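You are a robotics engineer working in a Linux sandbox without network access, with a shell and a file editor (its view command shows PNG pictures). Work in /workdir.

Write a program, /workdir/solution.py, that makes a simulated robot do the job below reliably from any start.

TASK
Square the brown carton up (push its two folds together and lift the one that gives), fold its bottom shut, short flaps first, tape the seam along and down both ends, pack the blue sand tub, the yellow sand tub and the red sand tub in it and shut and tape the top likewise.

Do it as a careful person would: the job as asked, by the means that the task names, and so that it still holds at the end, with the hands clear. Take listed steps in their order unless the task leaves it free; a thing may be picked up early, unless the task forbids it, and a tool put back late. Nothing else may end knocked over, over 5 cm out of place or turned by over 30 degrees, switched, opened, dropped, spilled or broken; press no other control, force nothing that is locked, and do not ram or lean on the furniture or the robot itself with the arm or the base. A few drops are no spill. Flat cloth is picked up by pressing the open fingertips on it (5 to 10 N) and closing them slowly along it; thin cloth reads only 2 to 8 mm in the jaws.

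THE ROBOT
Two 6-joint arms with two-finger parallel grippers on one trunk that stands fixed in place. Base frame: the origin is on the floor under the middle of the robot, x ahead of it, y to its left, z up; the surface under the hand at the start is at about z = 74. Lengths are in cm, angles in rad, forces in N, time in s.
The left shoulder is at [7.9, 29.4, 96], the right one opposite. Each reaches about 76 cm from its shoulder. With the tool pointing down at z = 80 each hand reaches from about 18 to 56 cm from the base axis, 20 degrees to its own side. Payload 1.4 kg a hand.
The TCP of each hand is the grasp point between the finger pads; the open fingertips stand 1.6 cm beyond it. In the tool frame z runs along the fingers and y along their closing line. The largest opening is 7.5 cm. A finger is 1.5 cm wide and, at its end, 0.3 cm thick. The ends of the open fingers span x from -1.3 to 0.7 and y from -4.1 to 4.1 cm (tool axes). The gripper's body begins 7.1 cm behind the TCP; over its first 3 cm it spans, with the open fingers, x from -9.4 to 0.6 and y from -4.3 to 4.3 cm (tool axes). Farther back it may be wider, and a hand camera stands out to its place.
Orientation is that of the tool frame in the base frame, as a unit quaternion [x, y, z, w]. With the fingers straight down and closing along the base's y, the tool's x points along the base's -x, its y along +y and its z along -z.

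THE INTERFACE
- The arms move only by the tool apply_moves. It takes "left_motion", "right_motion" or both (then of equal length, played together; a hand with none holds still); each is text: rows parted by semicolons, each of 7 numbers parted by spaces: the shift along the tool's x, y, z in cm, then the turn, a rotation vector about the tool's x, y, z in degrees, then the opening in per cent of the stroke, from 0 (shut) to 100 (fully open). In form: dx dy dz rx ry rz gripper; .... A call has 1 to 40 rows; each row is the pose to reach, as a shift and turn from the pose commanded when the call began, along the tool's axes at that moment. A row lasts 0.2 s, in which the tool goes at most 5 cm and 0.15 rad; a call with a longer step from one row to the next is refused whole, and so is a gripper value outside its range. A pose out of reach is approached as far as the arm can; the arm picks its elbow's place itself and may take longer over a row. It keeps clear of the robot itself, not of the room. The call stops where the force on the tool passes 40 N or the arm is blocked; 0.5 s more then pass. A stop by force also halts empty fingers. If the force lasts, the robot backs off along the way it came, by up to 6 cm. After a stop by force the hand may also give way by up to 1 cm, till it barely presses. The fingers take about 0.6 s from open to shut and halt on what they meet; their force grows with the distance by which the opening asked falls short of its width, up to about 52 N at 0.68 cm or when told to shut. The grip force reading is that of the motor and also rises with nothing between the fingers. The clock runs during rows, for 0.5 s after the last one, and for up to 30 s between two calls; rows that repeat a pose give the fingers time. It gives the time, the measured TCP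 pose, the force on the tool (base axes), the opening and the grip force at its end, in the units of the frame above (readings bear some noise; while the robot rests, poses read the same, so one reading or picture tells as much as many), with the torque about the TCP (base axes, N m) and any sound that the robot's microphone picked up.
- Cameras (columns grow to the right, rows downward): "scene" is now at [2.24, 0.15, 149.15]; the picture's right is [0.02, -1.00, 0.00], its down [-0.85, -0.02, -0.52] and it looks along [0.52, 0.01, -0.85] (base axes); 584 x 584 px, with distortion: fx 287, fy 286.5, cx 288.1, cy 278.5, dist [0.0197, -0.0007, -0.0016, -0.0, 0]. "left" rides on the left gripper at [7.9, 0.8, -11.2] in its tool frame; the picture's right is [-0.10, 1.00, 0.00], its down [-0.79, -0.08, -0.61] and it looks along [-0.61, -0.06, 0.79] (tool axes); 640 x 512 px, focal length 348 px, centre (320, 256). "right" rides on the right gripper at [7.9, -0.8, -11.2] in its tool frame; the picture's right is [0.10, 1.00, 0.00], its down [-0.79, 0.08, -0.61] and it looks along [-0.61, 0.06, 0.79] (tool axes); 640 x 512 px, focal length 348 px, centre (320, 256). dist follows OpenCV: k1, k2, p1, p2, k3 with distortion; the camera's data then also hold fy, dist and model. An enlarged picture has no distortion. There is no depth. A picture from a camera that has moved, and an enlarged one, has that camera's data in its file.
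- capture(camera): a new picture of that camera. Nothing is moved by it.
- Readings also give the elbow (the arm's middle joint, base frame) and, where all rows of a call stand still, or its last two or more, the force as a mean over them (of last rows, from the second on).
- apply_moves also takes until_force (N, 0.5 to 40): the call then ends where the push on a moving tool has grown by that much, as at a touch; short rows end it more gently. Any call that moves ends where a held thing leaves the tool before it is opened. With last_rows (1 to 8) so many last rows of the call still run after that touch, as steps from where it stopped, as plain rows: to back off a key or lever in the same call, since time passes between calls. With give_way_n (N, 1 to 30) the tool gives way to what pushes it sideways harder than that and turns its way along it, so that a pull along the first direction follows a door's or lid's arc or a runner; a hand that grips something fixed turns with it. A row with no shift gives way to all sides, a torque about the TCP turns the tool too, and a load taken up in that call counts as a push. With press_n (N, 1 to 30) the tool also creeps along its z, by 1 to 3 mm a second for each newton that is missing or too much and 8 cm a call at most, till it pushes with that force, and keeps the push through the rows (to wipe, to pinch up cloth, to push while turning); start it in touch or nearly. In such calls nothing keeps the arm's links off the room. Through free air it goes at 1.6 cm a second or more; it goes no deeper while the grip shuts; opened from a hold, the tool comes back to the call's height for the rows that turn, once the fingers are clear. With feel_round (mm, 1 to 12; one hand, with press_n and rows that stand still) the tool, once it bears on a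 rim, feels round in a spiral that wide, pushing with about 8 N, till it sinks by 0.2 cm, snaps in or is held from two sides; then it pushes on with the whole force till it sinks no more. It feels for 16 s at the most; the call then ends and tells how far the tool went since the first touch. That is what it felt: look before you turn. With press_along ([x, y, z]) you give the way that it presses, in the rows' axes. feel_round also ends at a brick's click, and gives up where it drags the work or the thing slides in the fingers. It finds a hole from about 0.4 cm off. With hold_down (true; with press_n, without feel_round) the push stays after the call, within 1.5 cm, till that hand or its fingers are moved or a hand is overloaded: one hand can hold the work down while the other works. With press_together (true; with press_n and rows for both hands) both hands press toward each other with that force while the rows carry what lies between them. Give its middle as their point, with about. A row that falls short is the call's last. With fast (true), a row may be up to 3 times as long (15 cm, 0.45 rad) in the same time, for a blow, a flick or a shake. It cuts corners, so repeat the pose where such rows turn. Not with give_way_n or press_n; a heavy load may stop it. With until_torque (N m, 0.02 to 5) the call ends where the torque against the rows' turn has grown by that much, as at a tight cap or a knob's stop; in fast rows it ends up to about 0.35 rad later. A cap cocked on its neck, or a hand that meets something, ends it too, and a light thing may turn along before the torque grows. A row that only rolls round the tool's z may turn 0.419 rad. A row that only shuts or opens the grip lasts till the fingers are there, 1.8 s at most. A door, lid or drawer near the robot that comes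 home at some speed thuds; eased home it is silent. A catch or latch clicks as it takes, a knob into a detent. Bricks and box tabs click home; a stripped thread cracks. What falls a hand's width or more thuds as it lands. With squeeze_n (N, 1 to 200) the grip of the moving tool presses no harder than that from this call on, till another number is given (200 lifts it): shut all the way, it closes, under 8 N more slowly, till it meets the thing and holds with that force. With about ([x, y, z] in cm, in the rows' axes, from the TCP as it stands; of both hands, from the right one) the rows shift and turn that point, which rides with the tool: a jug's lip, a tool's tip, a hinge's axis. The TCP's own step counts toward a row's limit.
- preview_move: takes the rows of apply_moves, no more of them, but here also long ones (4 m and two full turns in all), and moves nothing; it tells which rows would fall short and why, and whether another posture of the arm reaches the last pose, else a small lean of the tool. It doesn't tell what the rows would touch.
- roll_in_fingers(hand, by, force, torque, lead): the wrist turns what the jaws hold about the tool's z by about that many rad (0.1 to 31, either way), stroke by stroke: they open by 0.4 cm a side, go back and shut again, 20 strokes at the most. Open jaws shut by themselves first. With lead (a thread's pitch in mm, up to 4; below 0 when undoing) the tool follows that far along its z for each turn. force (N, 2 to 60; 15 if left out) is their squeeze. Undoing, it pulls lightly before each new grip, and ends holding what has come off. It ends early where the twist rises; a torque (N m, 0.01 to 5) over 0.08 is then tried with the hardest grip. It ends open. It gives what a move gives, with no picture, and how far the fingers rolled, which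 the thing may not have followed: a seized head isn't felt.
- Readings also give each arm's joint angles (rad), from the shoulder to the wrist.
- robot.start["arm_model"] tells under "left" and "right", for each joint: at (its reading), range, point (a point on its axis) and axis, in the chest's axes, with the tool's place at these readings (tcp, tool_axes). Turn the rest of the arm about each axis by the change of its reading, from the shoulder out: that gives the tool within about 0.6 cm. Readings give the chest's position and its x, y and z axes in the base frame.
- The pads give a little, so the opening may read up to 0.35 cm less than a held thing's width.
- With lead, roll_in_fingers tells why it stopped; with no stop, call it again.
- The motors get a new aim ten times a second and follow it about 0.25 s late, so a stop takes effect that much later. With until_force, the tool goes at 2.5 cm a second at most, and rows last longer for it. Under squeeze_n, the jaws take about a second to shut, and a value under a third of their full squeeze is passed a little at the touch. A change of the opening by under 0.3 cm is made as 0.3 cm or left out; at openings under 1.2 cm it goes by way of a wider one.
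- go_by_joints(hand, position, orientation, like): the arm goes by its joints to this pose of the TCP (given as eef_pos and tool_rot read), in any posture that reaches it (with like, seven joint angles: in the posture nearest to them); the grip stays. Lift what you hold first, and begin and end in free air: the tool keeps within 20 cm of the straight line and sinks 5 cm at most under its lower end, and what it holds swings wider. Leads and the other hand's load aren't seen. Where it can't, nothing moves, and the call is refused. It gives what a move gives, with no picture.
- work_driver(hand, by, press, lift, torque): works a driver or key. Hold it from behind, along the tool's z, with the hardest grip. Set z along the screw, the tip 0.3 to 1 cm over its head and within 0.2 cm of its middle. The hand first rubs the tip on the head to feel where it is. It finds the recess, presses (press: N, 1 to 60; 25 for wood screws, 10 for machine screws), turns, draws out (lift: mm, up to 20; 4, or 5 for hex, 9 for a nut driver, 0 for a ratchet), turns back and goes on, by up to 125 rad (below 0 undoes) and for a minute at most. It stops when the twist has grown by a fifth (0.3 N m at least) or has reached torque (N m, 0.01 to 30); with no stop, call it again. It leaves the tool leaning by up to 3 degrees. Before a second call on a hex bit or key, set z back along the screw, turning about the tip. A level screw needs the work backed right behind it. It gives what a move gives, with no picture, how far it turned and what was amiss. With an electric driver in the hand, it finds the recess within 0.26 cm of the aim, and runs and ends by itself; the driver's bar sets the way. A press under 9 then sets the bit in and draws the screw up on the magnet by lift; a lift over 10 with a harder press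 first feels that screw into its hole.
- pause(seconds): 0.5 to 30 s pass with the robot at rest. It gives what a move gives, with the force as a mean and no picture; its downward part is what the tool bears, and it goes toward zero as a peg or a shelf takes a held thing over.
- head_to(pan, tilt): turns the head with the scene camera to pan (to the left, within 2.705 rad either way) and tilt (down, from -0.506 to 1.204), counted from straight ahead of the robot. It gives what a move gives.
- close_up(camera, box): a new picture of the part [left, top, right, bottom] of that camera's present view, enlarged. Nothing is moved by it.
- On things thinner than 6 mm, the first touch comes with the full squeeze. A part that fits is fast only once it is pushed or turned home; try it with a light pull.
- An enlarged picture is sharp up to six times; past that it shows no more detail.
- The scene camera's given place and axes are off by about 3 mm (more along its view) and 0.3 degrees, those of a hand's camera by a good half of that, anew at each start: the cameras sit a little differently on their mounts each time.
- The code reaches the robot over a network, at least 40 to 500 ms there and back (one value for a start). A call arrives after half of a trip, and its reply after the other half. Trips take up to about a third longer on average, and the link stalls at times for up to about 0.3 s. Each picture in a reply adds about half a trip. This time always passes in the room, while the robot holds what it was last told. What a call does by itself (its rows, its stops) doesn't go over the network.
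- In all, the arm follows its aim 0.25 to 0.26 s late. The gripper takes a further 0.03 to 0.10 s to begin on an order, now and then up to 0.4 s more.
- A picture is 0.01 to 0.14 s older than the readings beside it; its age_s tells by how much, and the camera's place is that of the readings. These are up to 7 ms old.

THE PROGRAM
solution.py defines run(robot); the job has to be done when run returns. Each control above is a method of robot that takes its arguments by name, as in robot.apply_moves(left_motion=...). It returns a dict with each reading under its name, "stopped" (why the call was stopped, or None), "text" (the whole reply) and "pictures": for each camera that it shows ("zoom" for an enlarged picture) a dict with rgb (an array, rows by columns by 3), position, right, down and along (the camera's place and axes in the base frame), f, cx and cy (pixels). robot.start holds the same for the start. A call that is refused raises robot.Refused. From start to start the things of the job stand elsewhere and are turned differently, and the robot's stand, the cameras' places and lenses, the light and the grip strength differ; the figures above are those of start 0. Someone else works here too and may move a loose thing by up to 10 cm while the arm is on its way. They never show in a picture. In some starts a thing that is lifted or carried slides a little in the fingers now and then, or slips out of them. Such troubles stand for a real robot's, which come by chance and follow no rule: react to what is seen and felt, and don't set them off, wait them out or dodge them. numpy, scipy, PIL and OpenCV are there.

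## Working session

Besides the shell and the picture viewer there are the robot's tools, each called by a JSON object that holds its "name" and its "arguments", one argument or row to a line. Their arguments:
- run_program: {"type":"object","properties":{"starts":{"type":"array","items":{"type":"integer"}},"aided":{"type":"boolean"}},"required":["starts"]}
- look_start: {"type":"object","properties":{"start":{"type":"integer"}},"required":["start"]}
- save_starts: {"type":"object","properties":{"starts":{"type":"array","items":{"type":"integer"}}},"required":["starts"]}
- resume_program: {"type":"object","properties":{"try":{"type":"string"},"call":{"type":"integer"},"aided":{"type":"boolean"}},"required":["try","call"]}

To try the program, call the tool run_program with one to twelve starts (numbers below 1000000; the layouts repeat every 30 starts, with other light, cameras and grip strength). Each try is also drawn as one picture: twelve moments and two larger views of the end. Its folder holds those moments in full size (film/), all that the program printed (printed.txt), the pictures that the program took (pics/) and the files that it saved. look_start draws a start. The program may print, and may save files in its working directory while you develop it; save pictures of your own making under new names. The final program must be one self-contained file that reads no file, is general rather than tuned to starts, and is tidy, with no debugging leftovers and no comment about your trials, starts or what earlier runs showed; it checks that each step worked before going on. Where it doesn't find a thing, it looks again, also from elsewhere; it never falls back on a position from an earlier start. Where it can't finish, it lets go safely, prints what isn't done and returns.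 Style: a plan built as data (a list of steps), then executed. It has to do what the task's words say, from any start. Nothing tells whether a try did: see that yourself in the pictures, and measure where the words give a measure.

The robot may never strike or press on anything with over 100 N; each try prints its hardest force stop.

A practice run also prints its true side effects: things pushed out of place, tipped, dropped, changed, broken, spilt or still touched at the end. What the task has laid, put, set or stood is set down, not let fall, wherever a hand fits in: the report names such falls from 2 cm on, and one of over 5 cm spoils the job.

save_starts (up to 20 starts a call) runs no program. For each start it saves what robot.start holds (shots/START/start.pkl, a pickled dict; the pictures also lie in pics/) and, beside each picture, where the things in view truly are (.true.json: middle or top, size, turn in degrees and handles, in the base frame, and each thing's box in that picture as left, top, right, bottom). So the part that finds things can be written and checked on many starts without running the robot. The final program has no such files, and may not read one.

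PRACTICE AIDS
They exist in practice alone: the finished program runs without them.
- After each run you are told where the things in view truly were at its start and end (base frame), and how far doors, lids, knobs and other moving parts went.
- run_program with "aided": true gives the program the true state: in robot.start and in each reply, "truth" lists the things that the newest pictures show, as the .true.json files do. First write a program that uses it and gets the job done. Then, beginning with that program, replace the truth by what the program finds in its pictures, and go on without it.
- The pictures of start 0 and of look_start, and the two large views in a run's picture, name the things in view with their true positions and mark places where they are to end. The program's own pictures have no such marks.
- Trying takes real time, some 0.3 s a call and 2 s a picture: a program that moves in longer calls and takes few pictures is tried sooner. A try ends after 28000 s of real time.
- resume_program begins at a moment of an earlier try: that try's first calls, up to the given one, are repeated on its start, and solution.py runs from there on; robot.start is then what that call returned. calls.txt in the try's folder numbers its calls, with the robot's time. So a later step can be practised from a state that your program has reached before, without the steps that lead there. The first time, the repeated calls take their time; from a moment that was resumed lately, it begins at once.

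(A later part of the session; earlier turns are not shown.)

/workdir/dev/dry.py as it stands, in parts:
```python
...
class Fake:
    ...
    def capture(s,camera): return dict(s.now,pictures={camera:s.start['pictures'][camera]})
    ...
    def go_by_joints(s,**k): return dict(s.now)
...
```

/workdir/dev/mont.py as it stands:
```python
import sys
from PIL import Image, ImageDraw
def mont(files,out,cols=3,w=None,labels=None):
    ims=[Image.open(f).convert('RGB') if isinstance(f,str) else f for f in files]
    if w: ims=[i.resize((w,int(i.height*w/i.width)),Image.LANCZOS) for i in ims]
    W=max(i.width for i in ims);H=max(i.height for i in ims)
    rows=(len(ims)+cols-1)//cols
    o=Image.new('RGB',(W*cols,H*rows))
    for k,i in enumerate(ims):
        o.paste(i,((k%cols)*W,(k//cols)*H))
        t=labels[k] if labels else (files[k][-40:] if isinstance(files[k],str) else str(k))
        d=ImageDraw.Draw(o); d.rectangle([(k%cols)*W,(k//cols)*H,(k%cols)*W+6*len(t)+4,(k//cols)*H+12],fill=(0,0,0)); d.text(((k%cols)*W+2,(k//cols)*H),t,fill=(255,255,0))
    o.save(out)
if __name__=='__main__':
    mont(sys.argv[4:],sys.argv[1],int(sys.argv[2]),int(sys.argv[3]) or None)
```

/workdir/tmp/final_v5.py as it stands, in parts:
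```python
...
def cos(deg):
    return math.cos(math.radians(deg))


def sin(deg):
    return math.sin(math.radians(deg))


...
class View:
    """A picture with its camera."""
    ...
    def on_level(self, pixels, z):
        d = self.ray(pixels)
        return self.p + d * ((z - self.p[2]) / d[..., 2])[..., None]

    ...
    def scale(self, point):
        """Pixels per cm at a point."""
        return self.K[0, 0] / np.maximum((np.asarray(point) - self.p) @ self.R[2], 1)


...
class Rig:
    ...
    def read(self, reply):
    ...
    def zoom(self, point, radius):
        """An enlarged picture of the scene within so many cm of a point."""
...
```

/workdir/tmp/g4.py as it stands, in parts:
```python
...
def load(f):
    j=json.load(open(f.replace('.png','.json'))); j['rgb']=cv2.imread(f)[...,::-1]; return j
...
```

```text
truly, at the start (base frame, cm): brown carton middle [51.5, -26.0, 74.2], turned -90.0 degrees; blue sand tub middle [49.5, 3.7, 76.5], turned -109.0 degrees; brown carton inside top [47.0, -26.0, 81.8], turned -90.0 degrees; yellow sand tub middle [52.3, -5.7, 76.5], turned -71.0 degrees; red sand tub middle [58.5, 2.0, 76.5], turned -102.0 degrees; brown carton left bottom flap middle [43.0, -22.5, 74.8], turned to 0.0 degrees (shut 90.0, open 0.0); brown carton front bottom flap middle [42.6, -26.0, 74.2], turned to 0.0 degrees (shut 90.0, open 0.0); brown carton back bottom flap middle [42.6, -41.0, 75.1], turned to 0.0 degrees (shut 90.0, open 0.0); brown carton left wall middle [51.5, -22.5, 74.8], turned to 2.0 degrees (shut 90.0, open 0.0); brown carton back wall middle [51.5, -41.0, 75.1], turned to 178.0 degrees (shut 90.0, open 0.0); folded yellow t-shirt middle [51.8, 25.8, 77.1], turned -89.0 degrees; brown carton left top flap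 middle [60.0, -22.5, 74.8], turned to 0.0 degrees (shut 90.0, open 0.0); brown carton front top flap middle [60.4, -26.0, 74.2], turned to 0.0 degrees (shut 90.0, open 0.0); folded yellow t-shirt middle [52.9, 25.1, 75.0], turned -91.0 degrees; brown carton back top flap middle [60.4, -41.0, 75.1], turned to 0.0 degrees (shut 90.0, open 0.0); order tray middle [53.5, -1.0, 74.6], turned -90.0 degrees
truly, at the end (base frame, cm): brown carton middle [53.0, -21.8, 79.2], turned -51.0 degrees; blue sand tub middle [47.4, -26.1, 76.4], turned 64.0 degrees; yellow sand tub middle [42.5, -22.1, 76.8], turned 40.0 degrees; red sand tub middle [50.4, -32.3, 76.8], turned -170.0 degrees; brown carton back wall middle [41.2, -31.6, 79.2], turned to 91.3 degrees (shut 90.0, open 0.0); brown carton back top flap middle [44.2, -29.2, 84.3], turned to 90.2 degrees (shut 90.0, open 0.0); brown carton right top flap middle [51.7, -32.5, 83.9], turned to 89.9 degrees (shut 90.0, open 0.0); brown carton left top flap middle [42.5, -20.9, 83.9], turned to 89.9 degrees (shut 90.0, open 0.0); folded yellow t-shirt middle [51.8, 25.8, 77.1], turned -89.0 degrees; brown carton back bottom flap middle [44.2, -29.2, 74.2], turned to 90.0 degrees (shut 90.0, open 0.0); folded yellow t-shirt middle [52.9, 25.1, 75.0], turned -91.0 degrees; brown carton right wall middle [54.1, -35.4, 79.2], turned to 88.7 degrees (shut 90.0, open 0.0); brown carton front top flap middle [50.0, -24.2, 84.3], turned to 90.2 degrees (shut 90.0, open 0.0); brown carton left wall middle [40.1, -18.0, 79.2], turned to 88.7 degrees (shut 90.0, open 0.0)
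truly, parts that move: brown carton left bottom flap turns from 90 (shut) to 0 (open) degrees: 0 at the start, 0 to 144.6 on the way, 89.7 at the end; brown carton front bottom flap turns from 90 (shut) to 0 (open) degrees: 0 at the start, -35 to 90.3 on the way, 90 at the end; brown carton back bottom flap turns from 90 (shut) to 0 (open) degrees: 0 at the start, -20.1 to 90.3 on the way, 90 at the end; brown carton left wall turns from 90 (shut) to 0 (open) degrees: 2 at the start, 2 to 135 on the way, 88.7 at the end; brown carton back wall turns from 90 (shut) to 0 (open) degrees: 178 at the start, 45 to 178 on the way, 91.3 at the end; brown carton left top flap turns from 90 (shut) to 0 (open) degrees: 0 at the start, 0 to 128 on the way, 89.9 at the end; brown carton front top flap turns from 90 (shut) to 0 (open) degrees: 0 at the start, -22.5 to 90.3 on the way, 90.2 at the end; brown carton back top flap turns from 90 (shut) to 0 (open) degrees: 0 at the start, -34.1 to 90.3 on the way, 90.2 at the end
Trouble with "pack the blue tub": the tub has been moved.
The carton is packed and taped.

start 263: the program ran to its end; ended at 1354 s after 619 calls; force stops 0; side effects: none; picture: runs/136_start263/film.png
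truly, at the start (base frame, cm): brown carton middle [41.4, -25.7, 74.2], turned -85.0 degrees; blue sand tub middle [49.1, 4.8, 76.5], turned -113.0 degrees; brown carton inside top [36.9, -26.0, 81.8], turned -85.0 degrees; yellow sand tub middle [51.3, -4.8, 76.5], turned -75.0 degrees; red sand tub middle [58.0, 2.5, 76.5], turned -106.0 degrees; brown carton left bottom flap middle [32.6, -22.9, 74.8], turned to 0.0 degrees (shut 90.0, open 0.0); brown carton front bottom flap middle [32.5, -26.4, 74.2], turned to 0.0 degrees (shut 90.0, open 0.0); brown carton left wall middle [41.0, -22.2, 74.8], turned to 2.0 degrees (shut 90.0, open 0.0); brown carton back bottom flap middle [33.8, -41.4, 75.1], turned to 0.0 degrees (shut 90.0, open 0.0); brown carton back wall middle [42.7, -40.6, 75.1], turned to 178.0 degrees (shut 90.0, open 0.0); brown carton left top flap middle [49.5, -21.4, 74.8], turned to 0.0 degrees (shut 90.0, open 0.0); brown carton front top flap middle [50.2, -24.9, 74.2], turned to 0.0 degrees (shut 90.0, open 0.0); folded yellow t-shirt middle [46.8, 25.8, 77.1], turned -89.0 degrees; brown carton back top flap middle [51.5, -39.8, 75.1], turned to 0.0 degrees (shut 90.0, open 0.0); folded yellow t-shirt middle [47.9, 25.1, 75.0], turned -91.0 degrees; order tray middle [52.8, -0.2, 74.6], turned -94.0 degrees
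truly, at the end (base frame, cm): brown carton middle [52.9, -20.4, 79.2], turned -50.0 degrees; blue sand tub middle [47.5, -24.8, 76.4], turned -116.0 degrees; yellow sand tub middle [42.2, -20.9, 76.8], turned 85.0 degrees; red sand tub middle [50.8, -31.2, 76.8], turned -174.0 degrees; brown carton back wall middle [41.3, -30.4, 79.2], turned to 91.2 degrees (shut 90.0, open 0.0); brown carton back top flap middle [44.2, -28.0, 84.3], turned to 90.2 degrees (shut 90.0, open 0.0); folded yellow t-shirt middle [46.8, 25.8, 77.1], turned -89.0 degrees; folded yellow t-shirt middle [47.9, 25.1, 75.0], turned -91.0 degrees; brown carton right top flap middle [51.8, -31.1, 83.9], turned to 89.9 degrees (shut 90.0, open 0.0); brown carton left top flap middle [42.4, -19.7, 83.9], turned to 89.9 degrees (shut 90.0, open 0.0); brown carton back bottom flap middle [44.2, -28.0, 74.2], turned to 90.0 degrees (shut 90.0, open 0.0); brown carton right wall middle [54.3, -34.0, 79.2], turned to 88.8 degrees (shut 90.0, open 0.0); brown carton front top flap middle [50.0, -22.8, 84.3], turned to 90.2 degrees (shut 90.0, open 0.0); brown carton left wall middle [39.9, -16.8, 79.2], turned to 88.8 degrees (shut 90.0, open 0.0); red tape gun middle [50.6, -66.8, 76.9], turned -7.0 degrees
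truly, parts that move: brown carton left bottom flap turns from 90 (shut) to 0 (open) degrees: 0 at the start, 0 to 145.7 on the way, 89.7 at the end; brown carton front bottom flap turns from 90 (shut) to 0 (open) degrees: 0 at the start, -34.7 to 90.3 on the way, 90 at the end; brown carton left wall turns from 90 (shut) to 0 (open) degrees: 2 at the start, 2 to 135 on the way, 88.8 at the end; brown carton back bottom flap turns from 90 (shut) to 0 (open) degrees: 0 at the start, -20.2 to 90.3 on the way, 90 at the end; brown carton back wall turns from 90 (shut) to 0 (open) degrees: 178 at the start, 45 to 178 on the way, 91.2 at the end; brown carton left top flap turns from 90 (shut) to 0 (open) degrees: 0 at the start, 0 to 125.3 on the way, 89.9 at the end; brown carton front top flap turns from 90 (shut) to 0 (open) degrees: 0 at the start, -22.9 to 90.3 on the way, 90.2 at the end; brown carton back top flap turns from 90 (shut) to 0 (open) degrees: 0 at the start, -33.9 to 90.3 on the way, 90.2 at the end
Trouble with "lay the gun ready for the bottom": a move was stopped: stopped in row 10 (right hand): the held thing left the tool; the commanded pose is now the measured one.
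The carton is packed and taped.

start 231: the program ran to its end; ended at 1269 s after 618 calls; force stops 0; side effects: none; picture: runs/136_start231/film.png
truly, at the start (base frame, cm): blue sand tub middle [47.1, 15.3, 76.5], turned -116.0 degrees; brown carton inside top [42.6, -15.2, 81.8], turned -92.0 degrees; yellow sand tub middle [48.7, 5.6, 76.5], turned -78.0 degrees; red sand tub middle [55.8, 12.6, 76.5], turned -109.0 degrees; brown carton left bottom flap middle [38.7, -11.6, 74.8], turned to 0.0 degrees (shut 90.0, open 0.0); folded yellow t-shirt middle [51.8, 35.8, 77.1], turned -89.0 degrees; brown carton front bottom flap middle [38.2, -15.1, 74.2], turned to 0.0 degrees (shut 90.0, open 0.0); folded yellow t-shirt middle [52.9, 35.1, 75.0], turned -91.0 degrees; brown carton left wall middle [47.2, -11.9, 74.8], turned to 2.0 degrees (shut 90.0, open 0.0); brown carton back bottom flap middle [37.8, -30.1, 75.1], turned to 0.0 degrees (shut 90.0, open 0.0); brown carton back wall middle [46.6, -30.4, 75.1], turned to 178.0 degrees (shut 90.0, open 0.0); brown carton left top flap middle [55.7, -12.1, 74.8], turned to 0.0 degrees (shut 90.0, open 0.0); order tray middle [50.5, 10.2, 74.6], turned -97.0 degrees
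truly, at the end (base frame, cm): red sand tub middle [50.9, -27.4, 76.8], turned -134.0 degrees; brown carton back wall middle [41.3, -26.9, 79.2], turned to 91.1 degrees (shut 90.0, open 0.0); folded yellow t-shirt middle [51.8, 35.8, 77.1], turned -89.0 degrees; brown carton back top flap middle [44.2, -24.4, 84.3], turned to 90.2 degrees (shut 90.0, open 0.0); folded yellow t-shirt middle [52.9, 35.1, 75.0], turned -91.0 degrees; brown carton right top flap middle [51.8, -27.5, 83.9], turned to 89.9 degrees (shut 90.0, open 0.0); brown carton back bottom flap middle [44.2, -24.4, 74.2], turned to 90.0 degrees (shut 90.0, open 0.0); brown carton left top flap middle [42.3, -16.2, 83.9], turned to 89.9 degrees (shut 90.0, open 0.0); brown carton right wall middle [54.3, -30.3, 79.2], turned to 88.9 degrees (shut 90.0, open 0.0); red tape gun middle [56.1, -54.7, 76.9], turned 1.0 degrees
truly, parts that move: brown carton left bottom flap turns from 90 (shut) to 0 (open) degrees: 0 at the start, 0 to 146.1 on the way, 89.7 at the end; brown carton front bottom flap turns from 90 (shut) to 0 (open) degrees: 0 at the start, -35 to 90.3 on the way, 89.9 at the end; brown carton left wall turns from 90 (shut) to 0 (open) degrees: 2 at the start, 2 to 135 on the way, 88.9 at the end; brown carton back bottom flap turns from 90 (shut) to 0 (open) degrees: 0 at the start, -18.2 to 90.3 on the way, 90 at the end; brown carton back wall turns from 90 (shut) to 0 (open) degrees: 178 at the start, 45 to 178 on the way, 91.1 at the end; brown carton left top flap turns from 90 (shut) to 0 (open) degrees: 0 at the start, 0 to 127.8 on the way, 89.9 at the end; brown carton back top flap turns from 90 (shut) to 0 (open) degrees: 0 at the start, -34.1 to 90.3 on the way, 90.2 at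 the end; brown carton front top flap turns from 90 (shut) to 0 (open) degrees: 0 at the start, -23.9 to 90.3 on the way, 90.2 at the end
The carton is packed and taped.

start 232: the program ran to its end; ended at 1360 s after 616 calls; force stops 0; side effects: none; picture: runs/136_start232/film.png
truly, at the start (base frame, cm): brown carton middle [47.8, -11.4, 74.2], turned -76.0 degrees; blue sand tub middle [46.9, 18.2, 76.5], turned -111.0 degrees; brown carton inside top [43.5, -12.4, 81.8], turned -76.0 degrees; yellow sand tub middle [49.4, 8.7, 76.5], turned -73.0 degrees; red sand tub middle [55.8, 16.2, 76.5], turned -104.0 degrees; brown carton left bottom flap middle [38.8, -9.9, 74.8], turned to 0.0 degrees (shut 90.0, open 0.0); brown carton front bottom flap middle [39.2, -13.5, 74.2], turned to 0.0 degrees (shut 90.0, open 0.0); brown carton left wall middle [47.0, -8.0, 74.8], turned to 2.0 degrees (shut 90.0, open 0.0); brown carton back bottom flap middle [42.7, -28.0, 75.1], turned to 0.0 degrees (shut 90.0, open 0.0); brown carton left top flap middle [55.3, -6.0, 74.8], turned to 0.0 degrees (shut 90.0, open 0.0); brown carton front top flap middle [56.5, -9.3, 74.2], turned to 0.0 degrees (shut 90.0, open 0.0); brown carton back wall middle [51.4, -25.9, 75.1], turned to 178.0 degrees (shut 90.0, open 0.0); folded yellow t-shirt middle [51.8, 40.8, 77.1], turned -89.0 degrees; order tray middle [50.7, 13.3, 74.6], turned -92.0 degrees; folded yellow t-shirt middle [52.9, 40.1, 75.0], turned -91.0 degrees; brown carton back top flap middle [60.0, -23.8, 75.1], turned to 0.0 degrees (shut 90.0, open 0.0)
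truly, at the end (base frame, cm): red sand tub middle [51.2, -27.0, 76.8], turned -116.0 degrees; folded yellow t-shirt middle [51.8, 40.8, 77.1], turned -89.0 degrees; brown carton back wall middle [41.7, -26.9, 79.2], turned to 91.0 degrees (shut 90.0, open 0.0); brown carton back top flap middle [44.5, -24.3, 84.3], turned to 90.2 degrees (shut 90.0, open 0.0); folded yellow t-shirt middle [52.9, 40.1, 75.0], turned -91.0 degrees; brown carton right top flap middle [52.2, -27.2, 83.9], turned to 89.9 degrees (shut 90.0, open 0.0); brown carton back bottom flap middle [44.5, -24.3, 74.2], turned to 90.0 degrees (shut 90.0, open 0.0); brown carton left top flap middle [42.5, -16.1, 83.9], turned to 89.9 degrees (shut 90.0, open 0.0); red tape gun middle [54.4, -50.6, 76.9], turned -14.0 degrees; brown carton right wall middle [54.7, -30.0, 79.2], turned to 89.0 degrees (shut 90.0, open 0.0); tea towel middle [52.7, -68.9, 76.1], its own corners [[41.5, -69.5, 74.1], [50.6, -73.7, 74.1], [65.5, -71.2, 74.1], [51.2, -71.6, 79.9]], 20% lying open; brown carton front top flap middle [50.1, -19.0, 84.3], turned to 90.2 degrees (shut 90.0, open 0.0)
truly, parts that move: brown carton left bottom flap turns from 90 (shut) to 0 (open) degrees: 0 at the start, 0 to 145.7 on the way, 89.7 at the end; brown carton front bottom flap turns from 90 (shut) to 0 (open) degrees: 0 at the start, -35 to 90.2 on the way, 89.9 at the end; brown carton left wall turns from 90 (shut) to 0 (open) degrees: 2 at the start, 2 to 135 on the way, 89 at the end; brown carton back bottom flap turns from 90 (shut) to 0 (open) degrees: 0 at the start, -19 to 90.3 on the way, 90 at the end; brown carton left top flap turns from 90 (shut) to 0 (open) degrees: 0 at the start, 0 to 123.9 on the way, 89.9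 at the end; brown carton front top flap turns from 90 (shut) to 0 (open) degrees: 0 at the start, -22.2 to 90.3 on the way, 90.2 at the end; brown carton back wall turns from 90 (shut) to 0 (open) degrees: 178 at the start, 45 to 178 on the way, 91 at the end; brown carton back top flap turns from 90 (shut) to 0 (open) degrees: 0 at the start, -33.6 to 90.3 on the way, 90.2 at the end
The carton is packed and taped.

start 234: the program ran to its end; ended at 1230 s after 617 calls; force stops 0; side effects: none; picture: runs/136_start234/film.png
truly, at the start (base frame, cm): blue sand tub middle [49.1, 12.9, 76.5], turned -103.0 degrees; brown carton inside top [44.1, -16.6, 81.8], turned -94.0 degrees; yellow sand tub middle [52.9, 3.9, 76.5], turned -65.0 degrees; red sand tub middle [58.3, 12.2, 76.5], turned -96.0 degrees; brown carton left bottom flap middle [40.3, -12.8, 74.8], turned to 0.0 degrees (shut 90.0, open 0.0); brown carton front bottom flap middle [39.7, -16.3, 74.2], turned to 0.0 degrees (shut 90.0, open 0.0); folded yellow t-shirt middle [51.8, 35.8, 77.1], turned -89.0 degrees; brown carton left wall middle [48.8, -13.4, 74.8], turned to 2.0 degrees (shut 90.0, open 0.0); brown carton back bottom flap middle [38.6, -31.2, 75.1], turned to 0.0 degrees (shut 90.0, open 0.0); folded yellow t-shirt middle [52.9, 35.1, 75.0], turned -91.0 degrees; brown carton back wall middle [47.5, -31.9, 75.1], turned to 178.0 degrees (shut 90.0, open 0.0); brown carton left top flap middle [57.3, -14.0, 74.8], turned to 0.0 degrees (shut 90.0, open 0.0); brown carton front top flap middle [57.4, -17.5, 74.2], turned to 0.0 degrees (shut 90.0, open 0.0); order tray middle [53.6, 8.7, 74.6], turned -84.0 degrees
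truly, at the end (base frame, cm): red sand tub middle [51.0, -27.1, 76.8], turned -118.0 degrees; brown carton back wall middle [41.5, -26.8, 79.2], turned to 91.1 degrees (shut 90.0, open 0.0); folded yellow t-shirt middle [51.8, 35.8, 77.1], turned -89.0 degrees; brown carton back top flap middle [44.4, -24.2, 84.3], turned to 90.2 degrees (shut 90.0, open 0.0); folded yellow t-shirt middle [52.9, 35.1, 75.0], turned -91.0 degrees; brown carton right top flap middle [52.0, -27.2, 83.9], turned to 89.9 degrees (shut 90.0, open 0.0); brown carton left top flap middle [42.4, -16.0, 83.9], turned to 89.9 degrees (shut 90.0, open 0.0); brown carton right wall middle [54.6, -30.0, 79.2], turned to 88.9 degrees (shut 90.0, open 0.0)
truly, parts that move: brown carton left bottom flap turns from 90 (shut) to 0 (open) degrees: 0 at the start, 0 to 146.1 on the way, 89.7 at the end; brown carton front bottom flap turns from 90 (shut) to 0 (open) degrees: 0 at the start, -35.1 to 90.3 on the way, 89.9 at the end; brown carton left wall turns from 90 (shut) to 0 (open) degrees: 2 at the start, 2 to 135 on the way, 88.9 at the end; brown carton back bottom flap turns from 90 (shut) to 0 (open) degrees: 0 at the start, -19 to 90.3 on the way, 90 at the end; brown carton back wall turns from 90 (shut) to 0 (open) degrees: 178 at the start, 45 to 178 on the way, 91.1 at the end; brown carton left top flap turns from 90 (shut) to 0 (open) degrees: 0 at the start, 0 to 127.6 on the way, 89.9 at the end; brown carton front top flap turns from 90 (shut) to 0 (open) degrees: 0 at the start, -24.4 to 90.3 on the way, 90.2 at the end; brown carton back top flap turns from 90 (shut) to 0 (open) degrees: 0 at the start, -33.7 to 90.3 on the way, 90.2 at the end
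The carton is packed and taped.
```

```bash
cd /workdir; cat dev/verify.py; ./py dev/verify.py 136; ls runs/136_start259 runs/136_start259/film; python3 -c "
from PIL import Image; print(Image.open('tmp/v.png').size)"
```

```text
# usage: ./py dev/verify.py 103  -> tmp/v.png : per start bottom tape | tubs | top tape
import json,sys,glob,numpy as np,cv2
from PIL import Image, ImageDraw
g={'__name__':'lib'}; exec(compile(open('/workdir/tmp/final_v1.py').read(),'s','exec'),g); globals().update(g)
rows=[]
for d in sorted(glob.glob('runs/%s_start*'%sys.argv[1])):
    Z_=[]
    for f in sorted(glob.glob(d+'/pics/*zoom.png')):
        j=json.load(open(f[:-4]+'.json')); v=View(dict(j,rgb=np.zeros((2,2,3))))
        W,H=Image.open(f).size
        for z in (84.5,91.7):
            p=v.on_level(np.array([W/2,H/2]),z); w=W/v.scale(p)
            if 31<w<33: Z_.append((f,z)); break
    low=[f for f,z in Z_ if z<90]; high=[f for f,z in Z_ if z>90]
    print(d,len(high),len(low))
    if not high or len(low)<2: continue
    tiles=[Image.open(f).convert('RGB').resize((300,300)) for f in (high[-1],low[-2],low[-1])]
    im=Image.new('RGB',(900,300))
    for k,t in enumerate(tiles): im.paste(t,(300*k,0))
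    ImageDraw.Draw(im).text((3,3),d[5:],fill=(255,0,0)); rows.append(im)
n=(len(rows)+1)//2
out=Image.new('RGB',(1810,300*n),'white')
for k,r in enumerate(rows): out.paste(r,(910*(k%2),300*(k//2)))
out.save('tmp/v.png')
runs/136_start231 3 5
runs/136_start232 3 6
runs/136_start234 3 6
runs/136_start259 3 7
runs/136_start260 3 6
runs/136_start263 3 6
runs/136_start284 3 7
runs/136_start289 3 5
runs/136_start290 3 6
runs/136_start317 3 6
runs/136_start347 3 6
runs/136_start377 3 6
runs/136_start259:
calls.txt
film
film.png
pics
printed.txt
solution.py

runs/136_start259/film:
00_0s.png
01_342s.png
02_717s.png
03_868s.png
04_992s.png
05_1179s.png
06_1254s.png
07_1335s.png
08_1339s.png
09_1440s.png
10_1457s.png
11_1487s.png
(1810, 1800)
```

View /workdir/tmp/v.png

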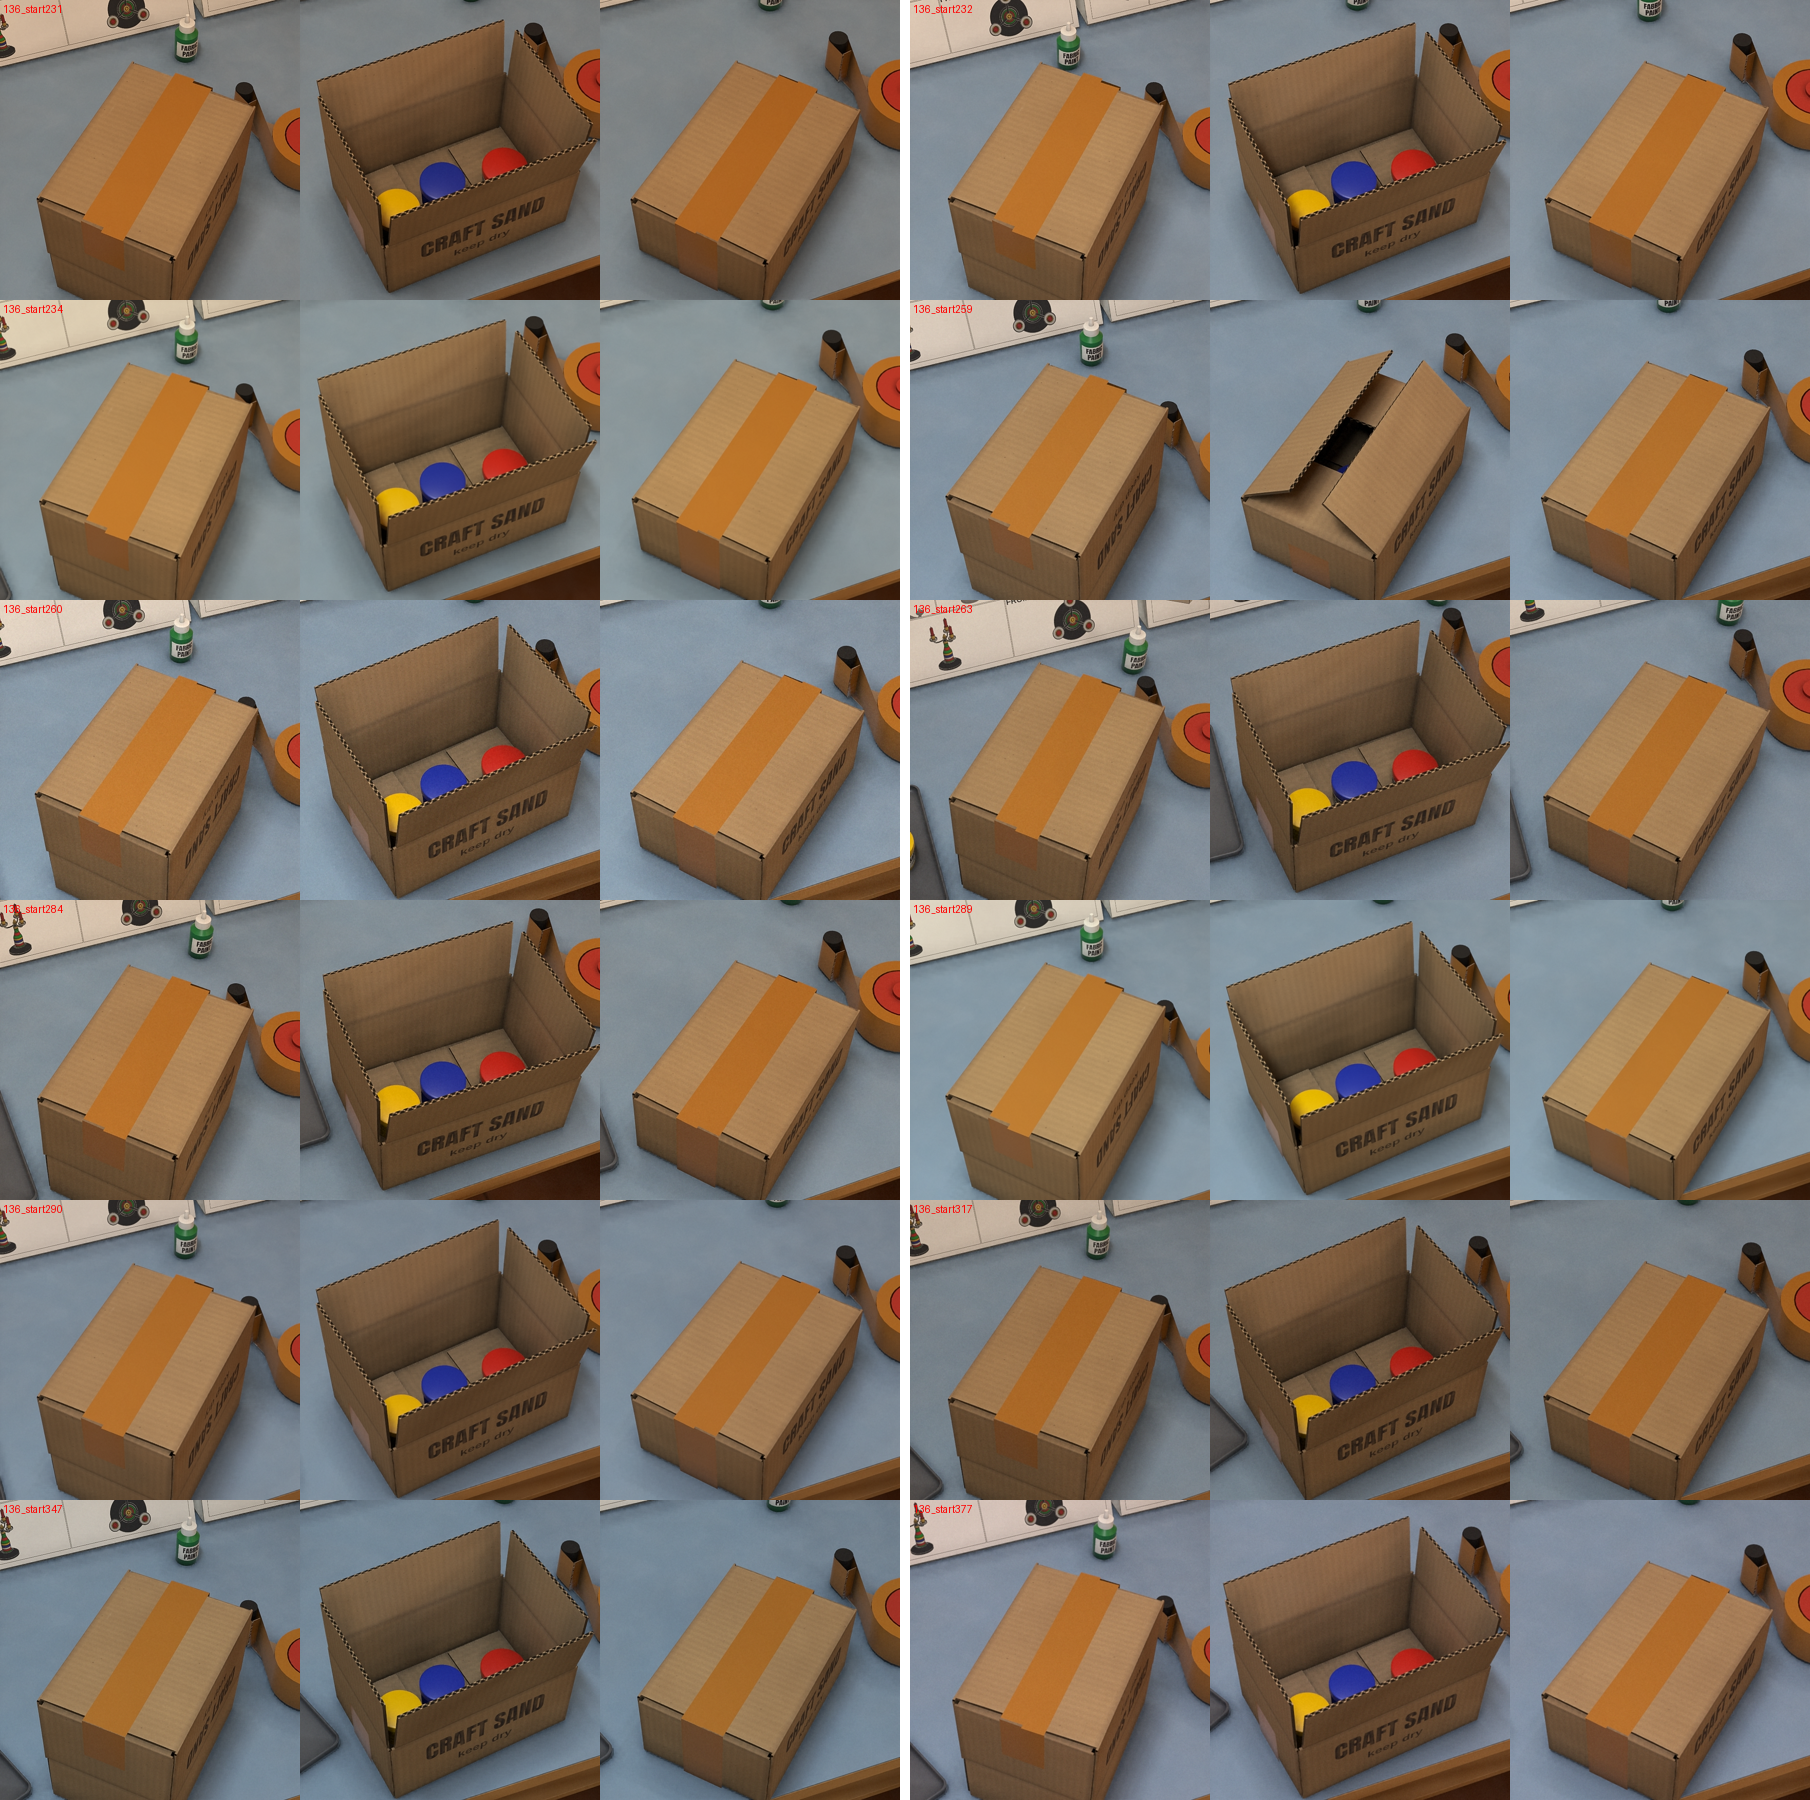

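```bash
cd /workdir && cat tmp/crop.py; ls runs/136_start259/pics | tail -32 | tr '\n' ' '; sed -n '/^def tape_cover/,/^def [a-z_]*(job):$/p' solution.py | head -5; grep -n "def is_taped" -A25 solution.py
```

```text
import glob,sys,numpy as np
from PIL import Image, ImageDraw, ImageOps
ds=sorted(glob.glob('runs/%s_start*'%sys.argv[1]))
out=Image.new('RGB',(6*300,2*420),'white')
for k,d in enumerate(ds):
    f=sorted(glob.glob(d+'/pics/*right.png'))[-1]
    im=Image.open(f).convert('RGB').crop((330,250,430,390)).resize((300,420),Image.BICUBIC).rotate(180)
    a=(np.asarray(im)/255.)**0.65*255
    im=Image.fromarray(a.astype(np.uint8))
    ImageDraw.Draw(im).text((3,3),d[5:],fill=(255,255,0))
    out.paste(im,(300*(k%6),420*(k//6)))
out.save('tmp/m.png')
642_zoom.json 642_zoom.png 645_zoom.json 645_zoom.png 686_scene.json 686_scene.png 687_zoom.json 687_zoom.png 688_zoom.json 688_zoom.png 689_scene.json 689_scene.png 690_zoom.json 690_zoom.png 691_scene.json 691_scene.png 692_zoom.json 692_zoom.png 693_scene.json 693_scene.png 694_zoom.json 694_zoom.png 696_right.json 696_right.png 708_scene.json 708_scene.png 709_zoom.json 709_zoom.png 710_scene.json 710_scene.png 711_zoom.json 711_zoom.png def tape_cover(job):
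    """The shares of the seam and of the top of the left end wall that are redder than the board beside them."""
    box = job.box
    view = job.rig.zoom(box.rim, 16)
    colour = log_colour(view)
2155:def is_taped(job):
2156-    see_box(job)
2157-    seam, tail = tape_cover(job)
2158-    job.expect(flaps=(90, 90, 90, 90))
2159-    if seam < 0.5:
2160-        see_box(job, scan=(NEAR, FAR))
2161-    return seam > 0.9 and tail > 0.5
2162-
2163-
2164-# ---------------------------------------------------------------- the plan
2165-
2166-Step = namedtuple('Step', 'name action check details back', defaults=(None, (), 0))
2167-Step.__doc__ = 'Action and check take the job and the details; a step that fails is tried again from so many steps back.'
2168-ATTEMPTS = 4
2169-
2170-
2171-def closing(end):
2172-    return [
2173-        Step('spread the long %s flaps' % end, spread, is_spread),
2174-        Step('fold the short %s flaps' % end, fold_short_flaps, short_flaps_are_folded, back=1),
2175-        Step('fold the near %s flap' % end, fold_long_flap, long_flap_is_folded, (NEAR,)),
2176-        Step('fold the far %s flap' % end, fold_long_flap, long_flap_is_folded, (FAR,)),
2177-        Step('lay the gun ready for the %s' % end, move_gun, gun_lies_at, ('gun_rest',)),
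2178-        Step('turn the carton for taping its %s' % end, swivel, is_turned, ('taping',)),
2179-        Step('tape the %s' % end, tape, is_taped, back=2),
2180-        Step('leave the gun clear of the %s' % end, move_gun, gun_lies_at, ('gun_rest',)),
```

```bash
cd /workdir && ./py tmp/crop.py 136 && cat > tmp/t259.py <<'E'
import json,glob,numpy as np
from PIL import Image
g={'__name__':'lib'}; exec(compile(open('/workdir/tmp/final_v5.py').read(),'s','exec'),g); globals().update(g)
low=[]
for f in sorted(glob.glob('runs/136_start259/pics/*zoom.png')):
    j=json.load(open(f[:-4]+'.json')); v=View(dict(j,rgb=np.zeros((2,2,3)))); W,H=Image.open(f).size
    p=v.on_level(np.array([W/2,H/2]),84.5)
    if 31<W/v.scale(p)<33: low.append(f)
Image.open(low[-3]).save('tmp/t259.png'); print(low)
E
./py tmp/t259.py
```

```text
['runs/136_start259/pics/049_zoom.png', 'runs/136_start259/pics/308_zoom.png', 'runs/136_start259/pics/451_zoom.png', 'runs/136_start259/pics/471_zoom.png', 'runs/136_start259/pics/501_zoom.png', 'runs/136_start259/pics/603_zoom.png', 'runs/136_start259/pics/688_zoom.png']
```

View /workdir/tmp/m.png

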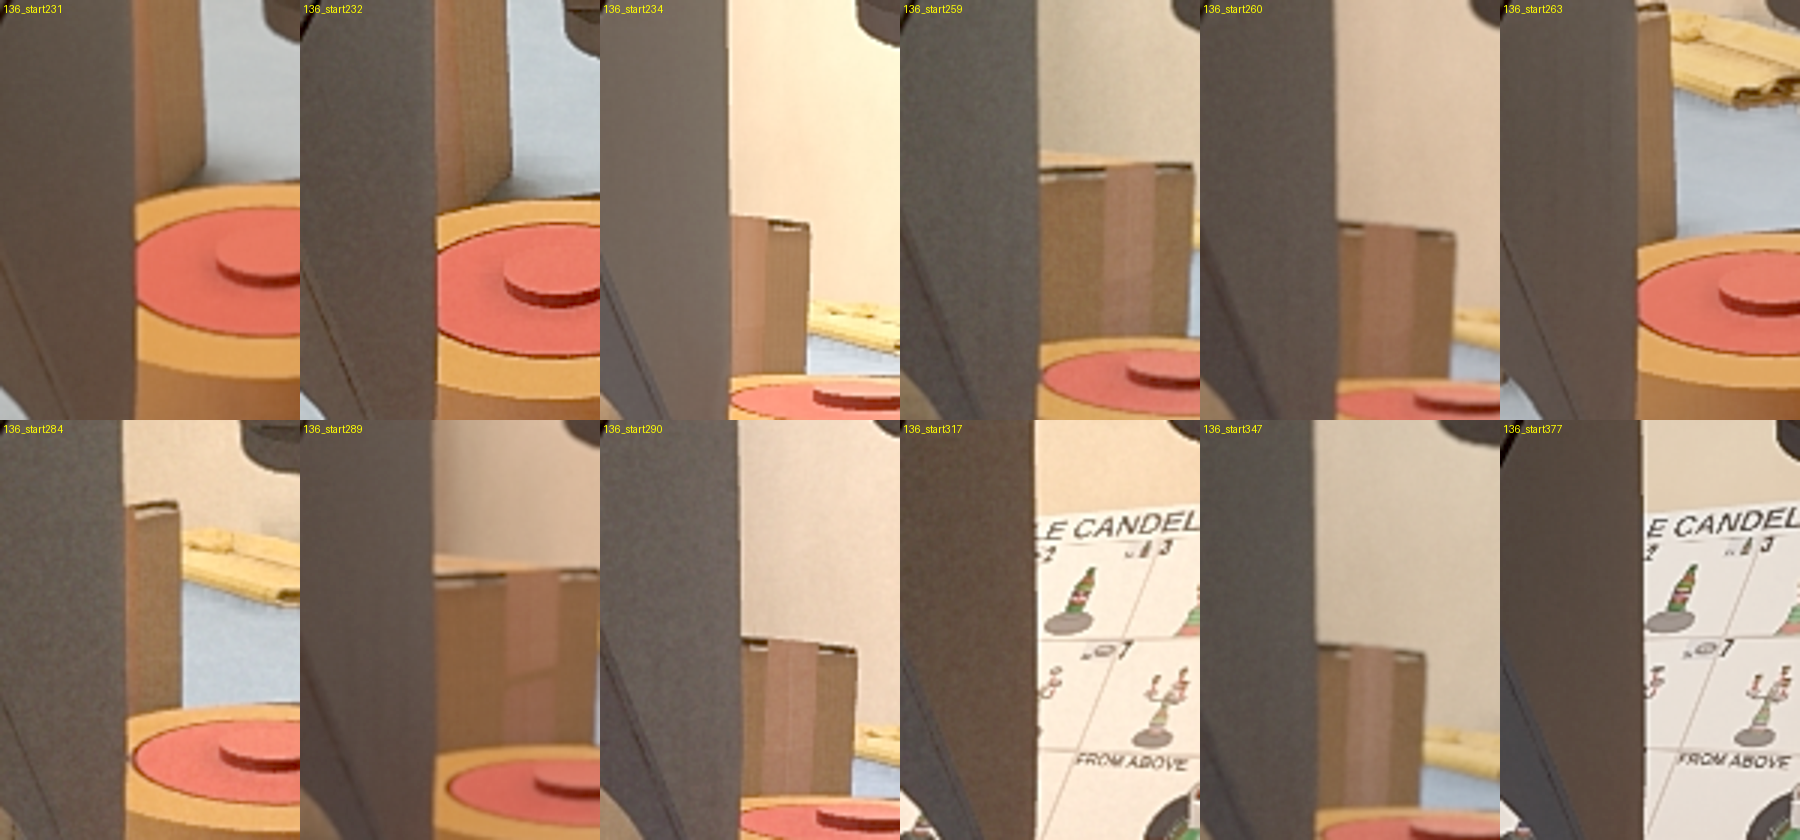

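View /workdir/tmp/t259.png

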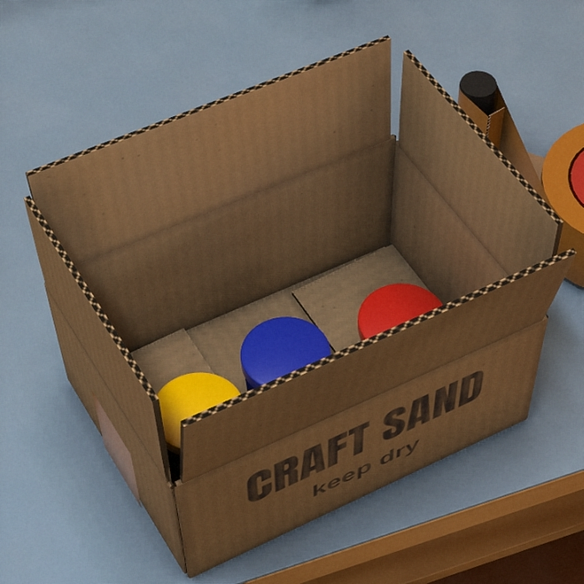

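```bash
cd /workdir && for s in 263 284 317 377; do ls runs/136_start$s/pics/*right.png | tail -3 | tr '\n' ' '; echo; done; ./py dev/mont.py tmp/m.png 4 450 $(for s in 263 284 317 377; do ls runs/136_start$s/pics/*right.png | tail -2; done); md5sum solution.py runs/136_start317/solution.py; grep -n -i -E "start [0-9]|trial|earlier run|debug|TODO|open\(|pickle|truth" solution.py
```

```text
runs/136_start263/pics/488_right.png runs/136_start263/pics/582_right.png runs/136_start263/pics/646_right.png 
runs/136_start284/pics/490_right.png runs/136_start284/pics/584_right.png runs/136_start284/pics/647_right.png 
runs/136_start317/pics/577_right.png runs/136_start317/pics/641_right.png runs/136_start317/pics/656_right.png 
runs/136_start377/pics/583_right.png runs/136_start377/pics/646_right.png runs/136_start377/pics/660_right.png 
e77902776230df485e9171ec61aecd1b  solution.py
e77902776230df485e9171ec61aecd1b  runs/136_start317/solution.py
```

View /workdir/tmp/m.png

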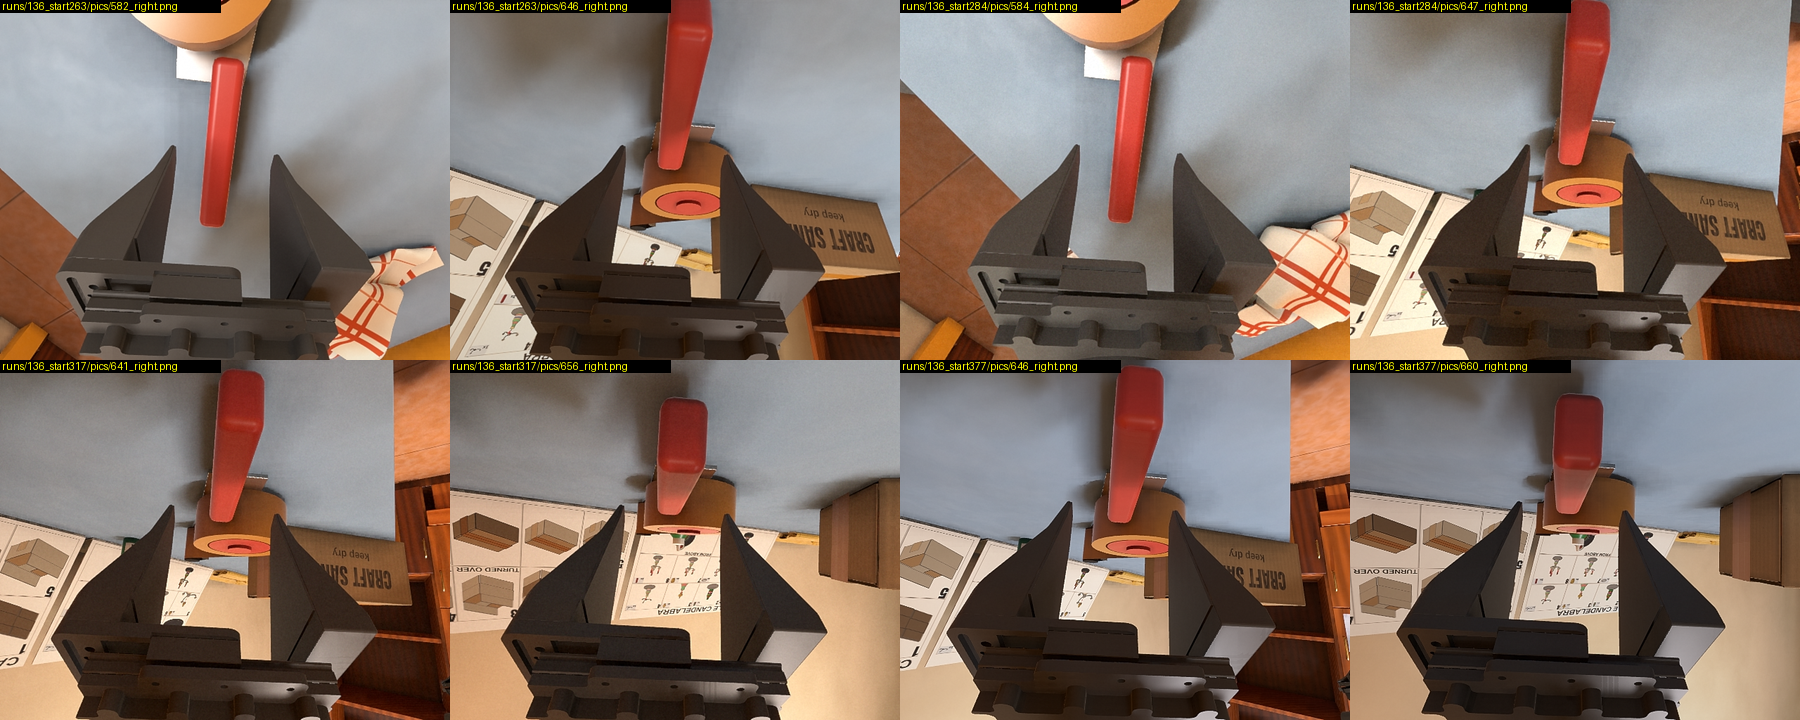

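View /workdir/runs/136_start317/film.png

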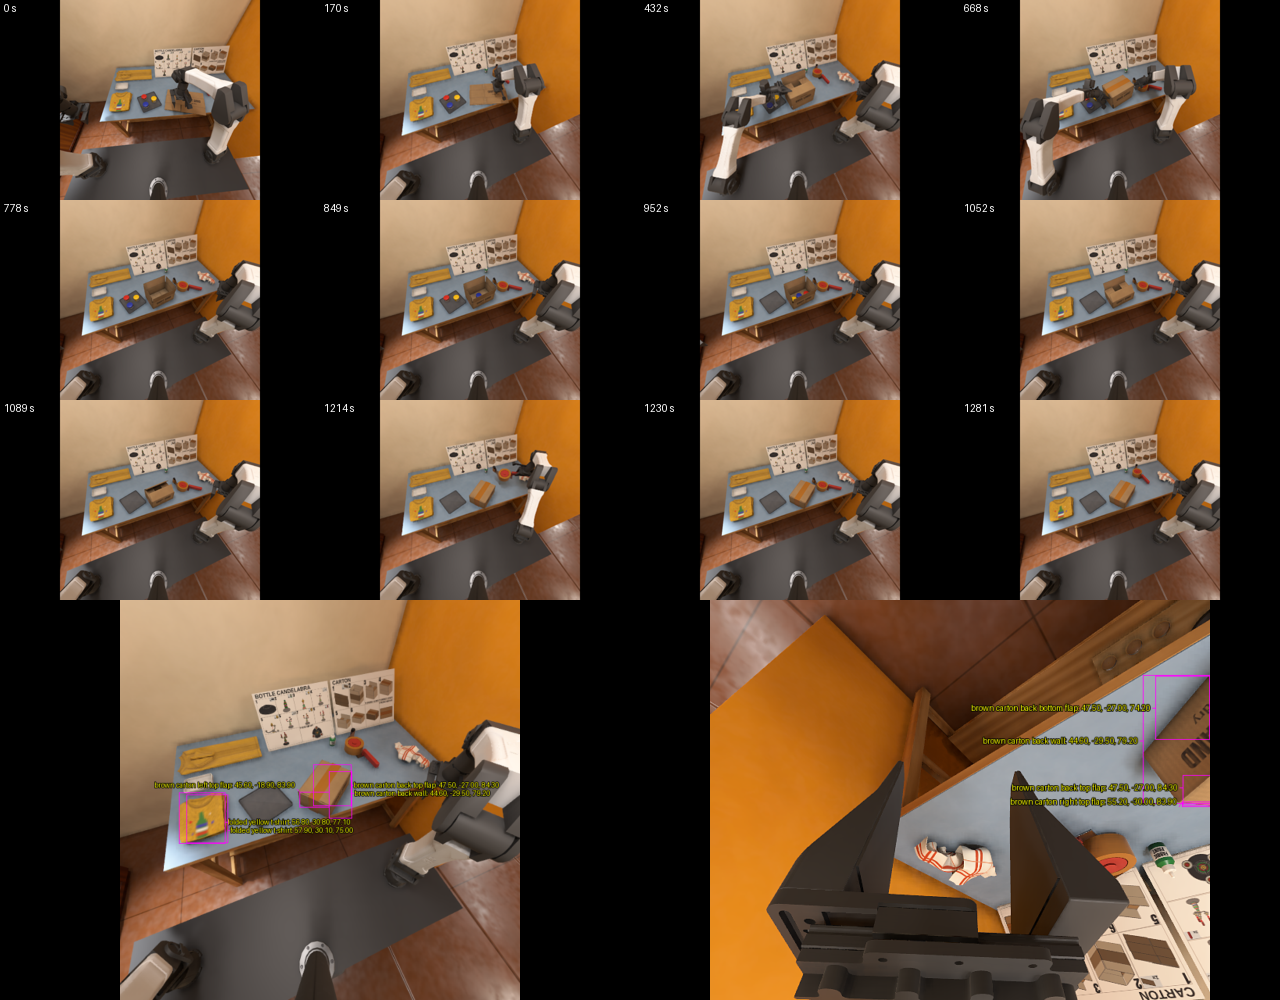

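```bash
cd /workdir; tail -2 runs/136_start263/calls.txt | cut -c1-120; tail -2 runs/136_start284/calls.txt | cut -c1-120; cat > solution.py <<'E'
import numpy as np
from scipy.spatial.transform import Rotation
def run(robot):
    for t in (35, 25):
        a = np.radians(t)
        z = np.array([0, np.sin(a), -np.cos(a)]); x = np.array([0, -np.cos(a), -np.sin(a)])
        q = Rotation.from_matrix(np.array([x, np.cross(z, x), z]).T).as_quat()
        try:
            robot.go_by_joints(hand='right', position=[54, -46, 96], orientation=[float(v) for v in q])
            robot.capture(camera='right')
            return
        except robot.Refused as e:
            print(e)
E
```

```text
618 1353.4 s capture
619 1353.7 s close_up
619 1328.2 s capture
620 1328.5 s close_up
```

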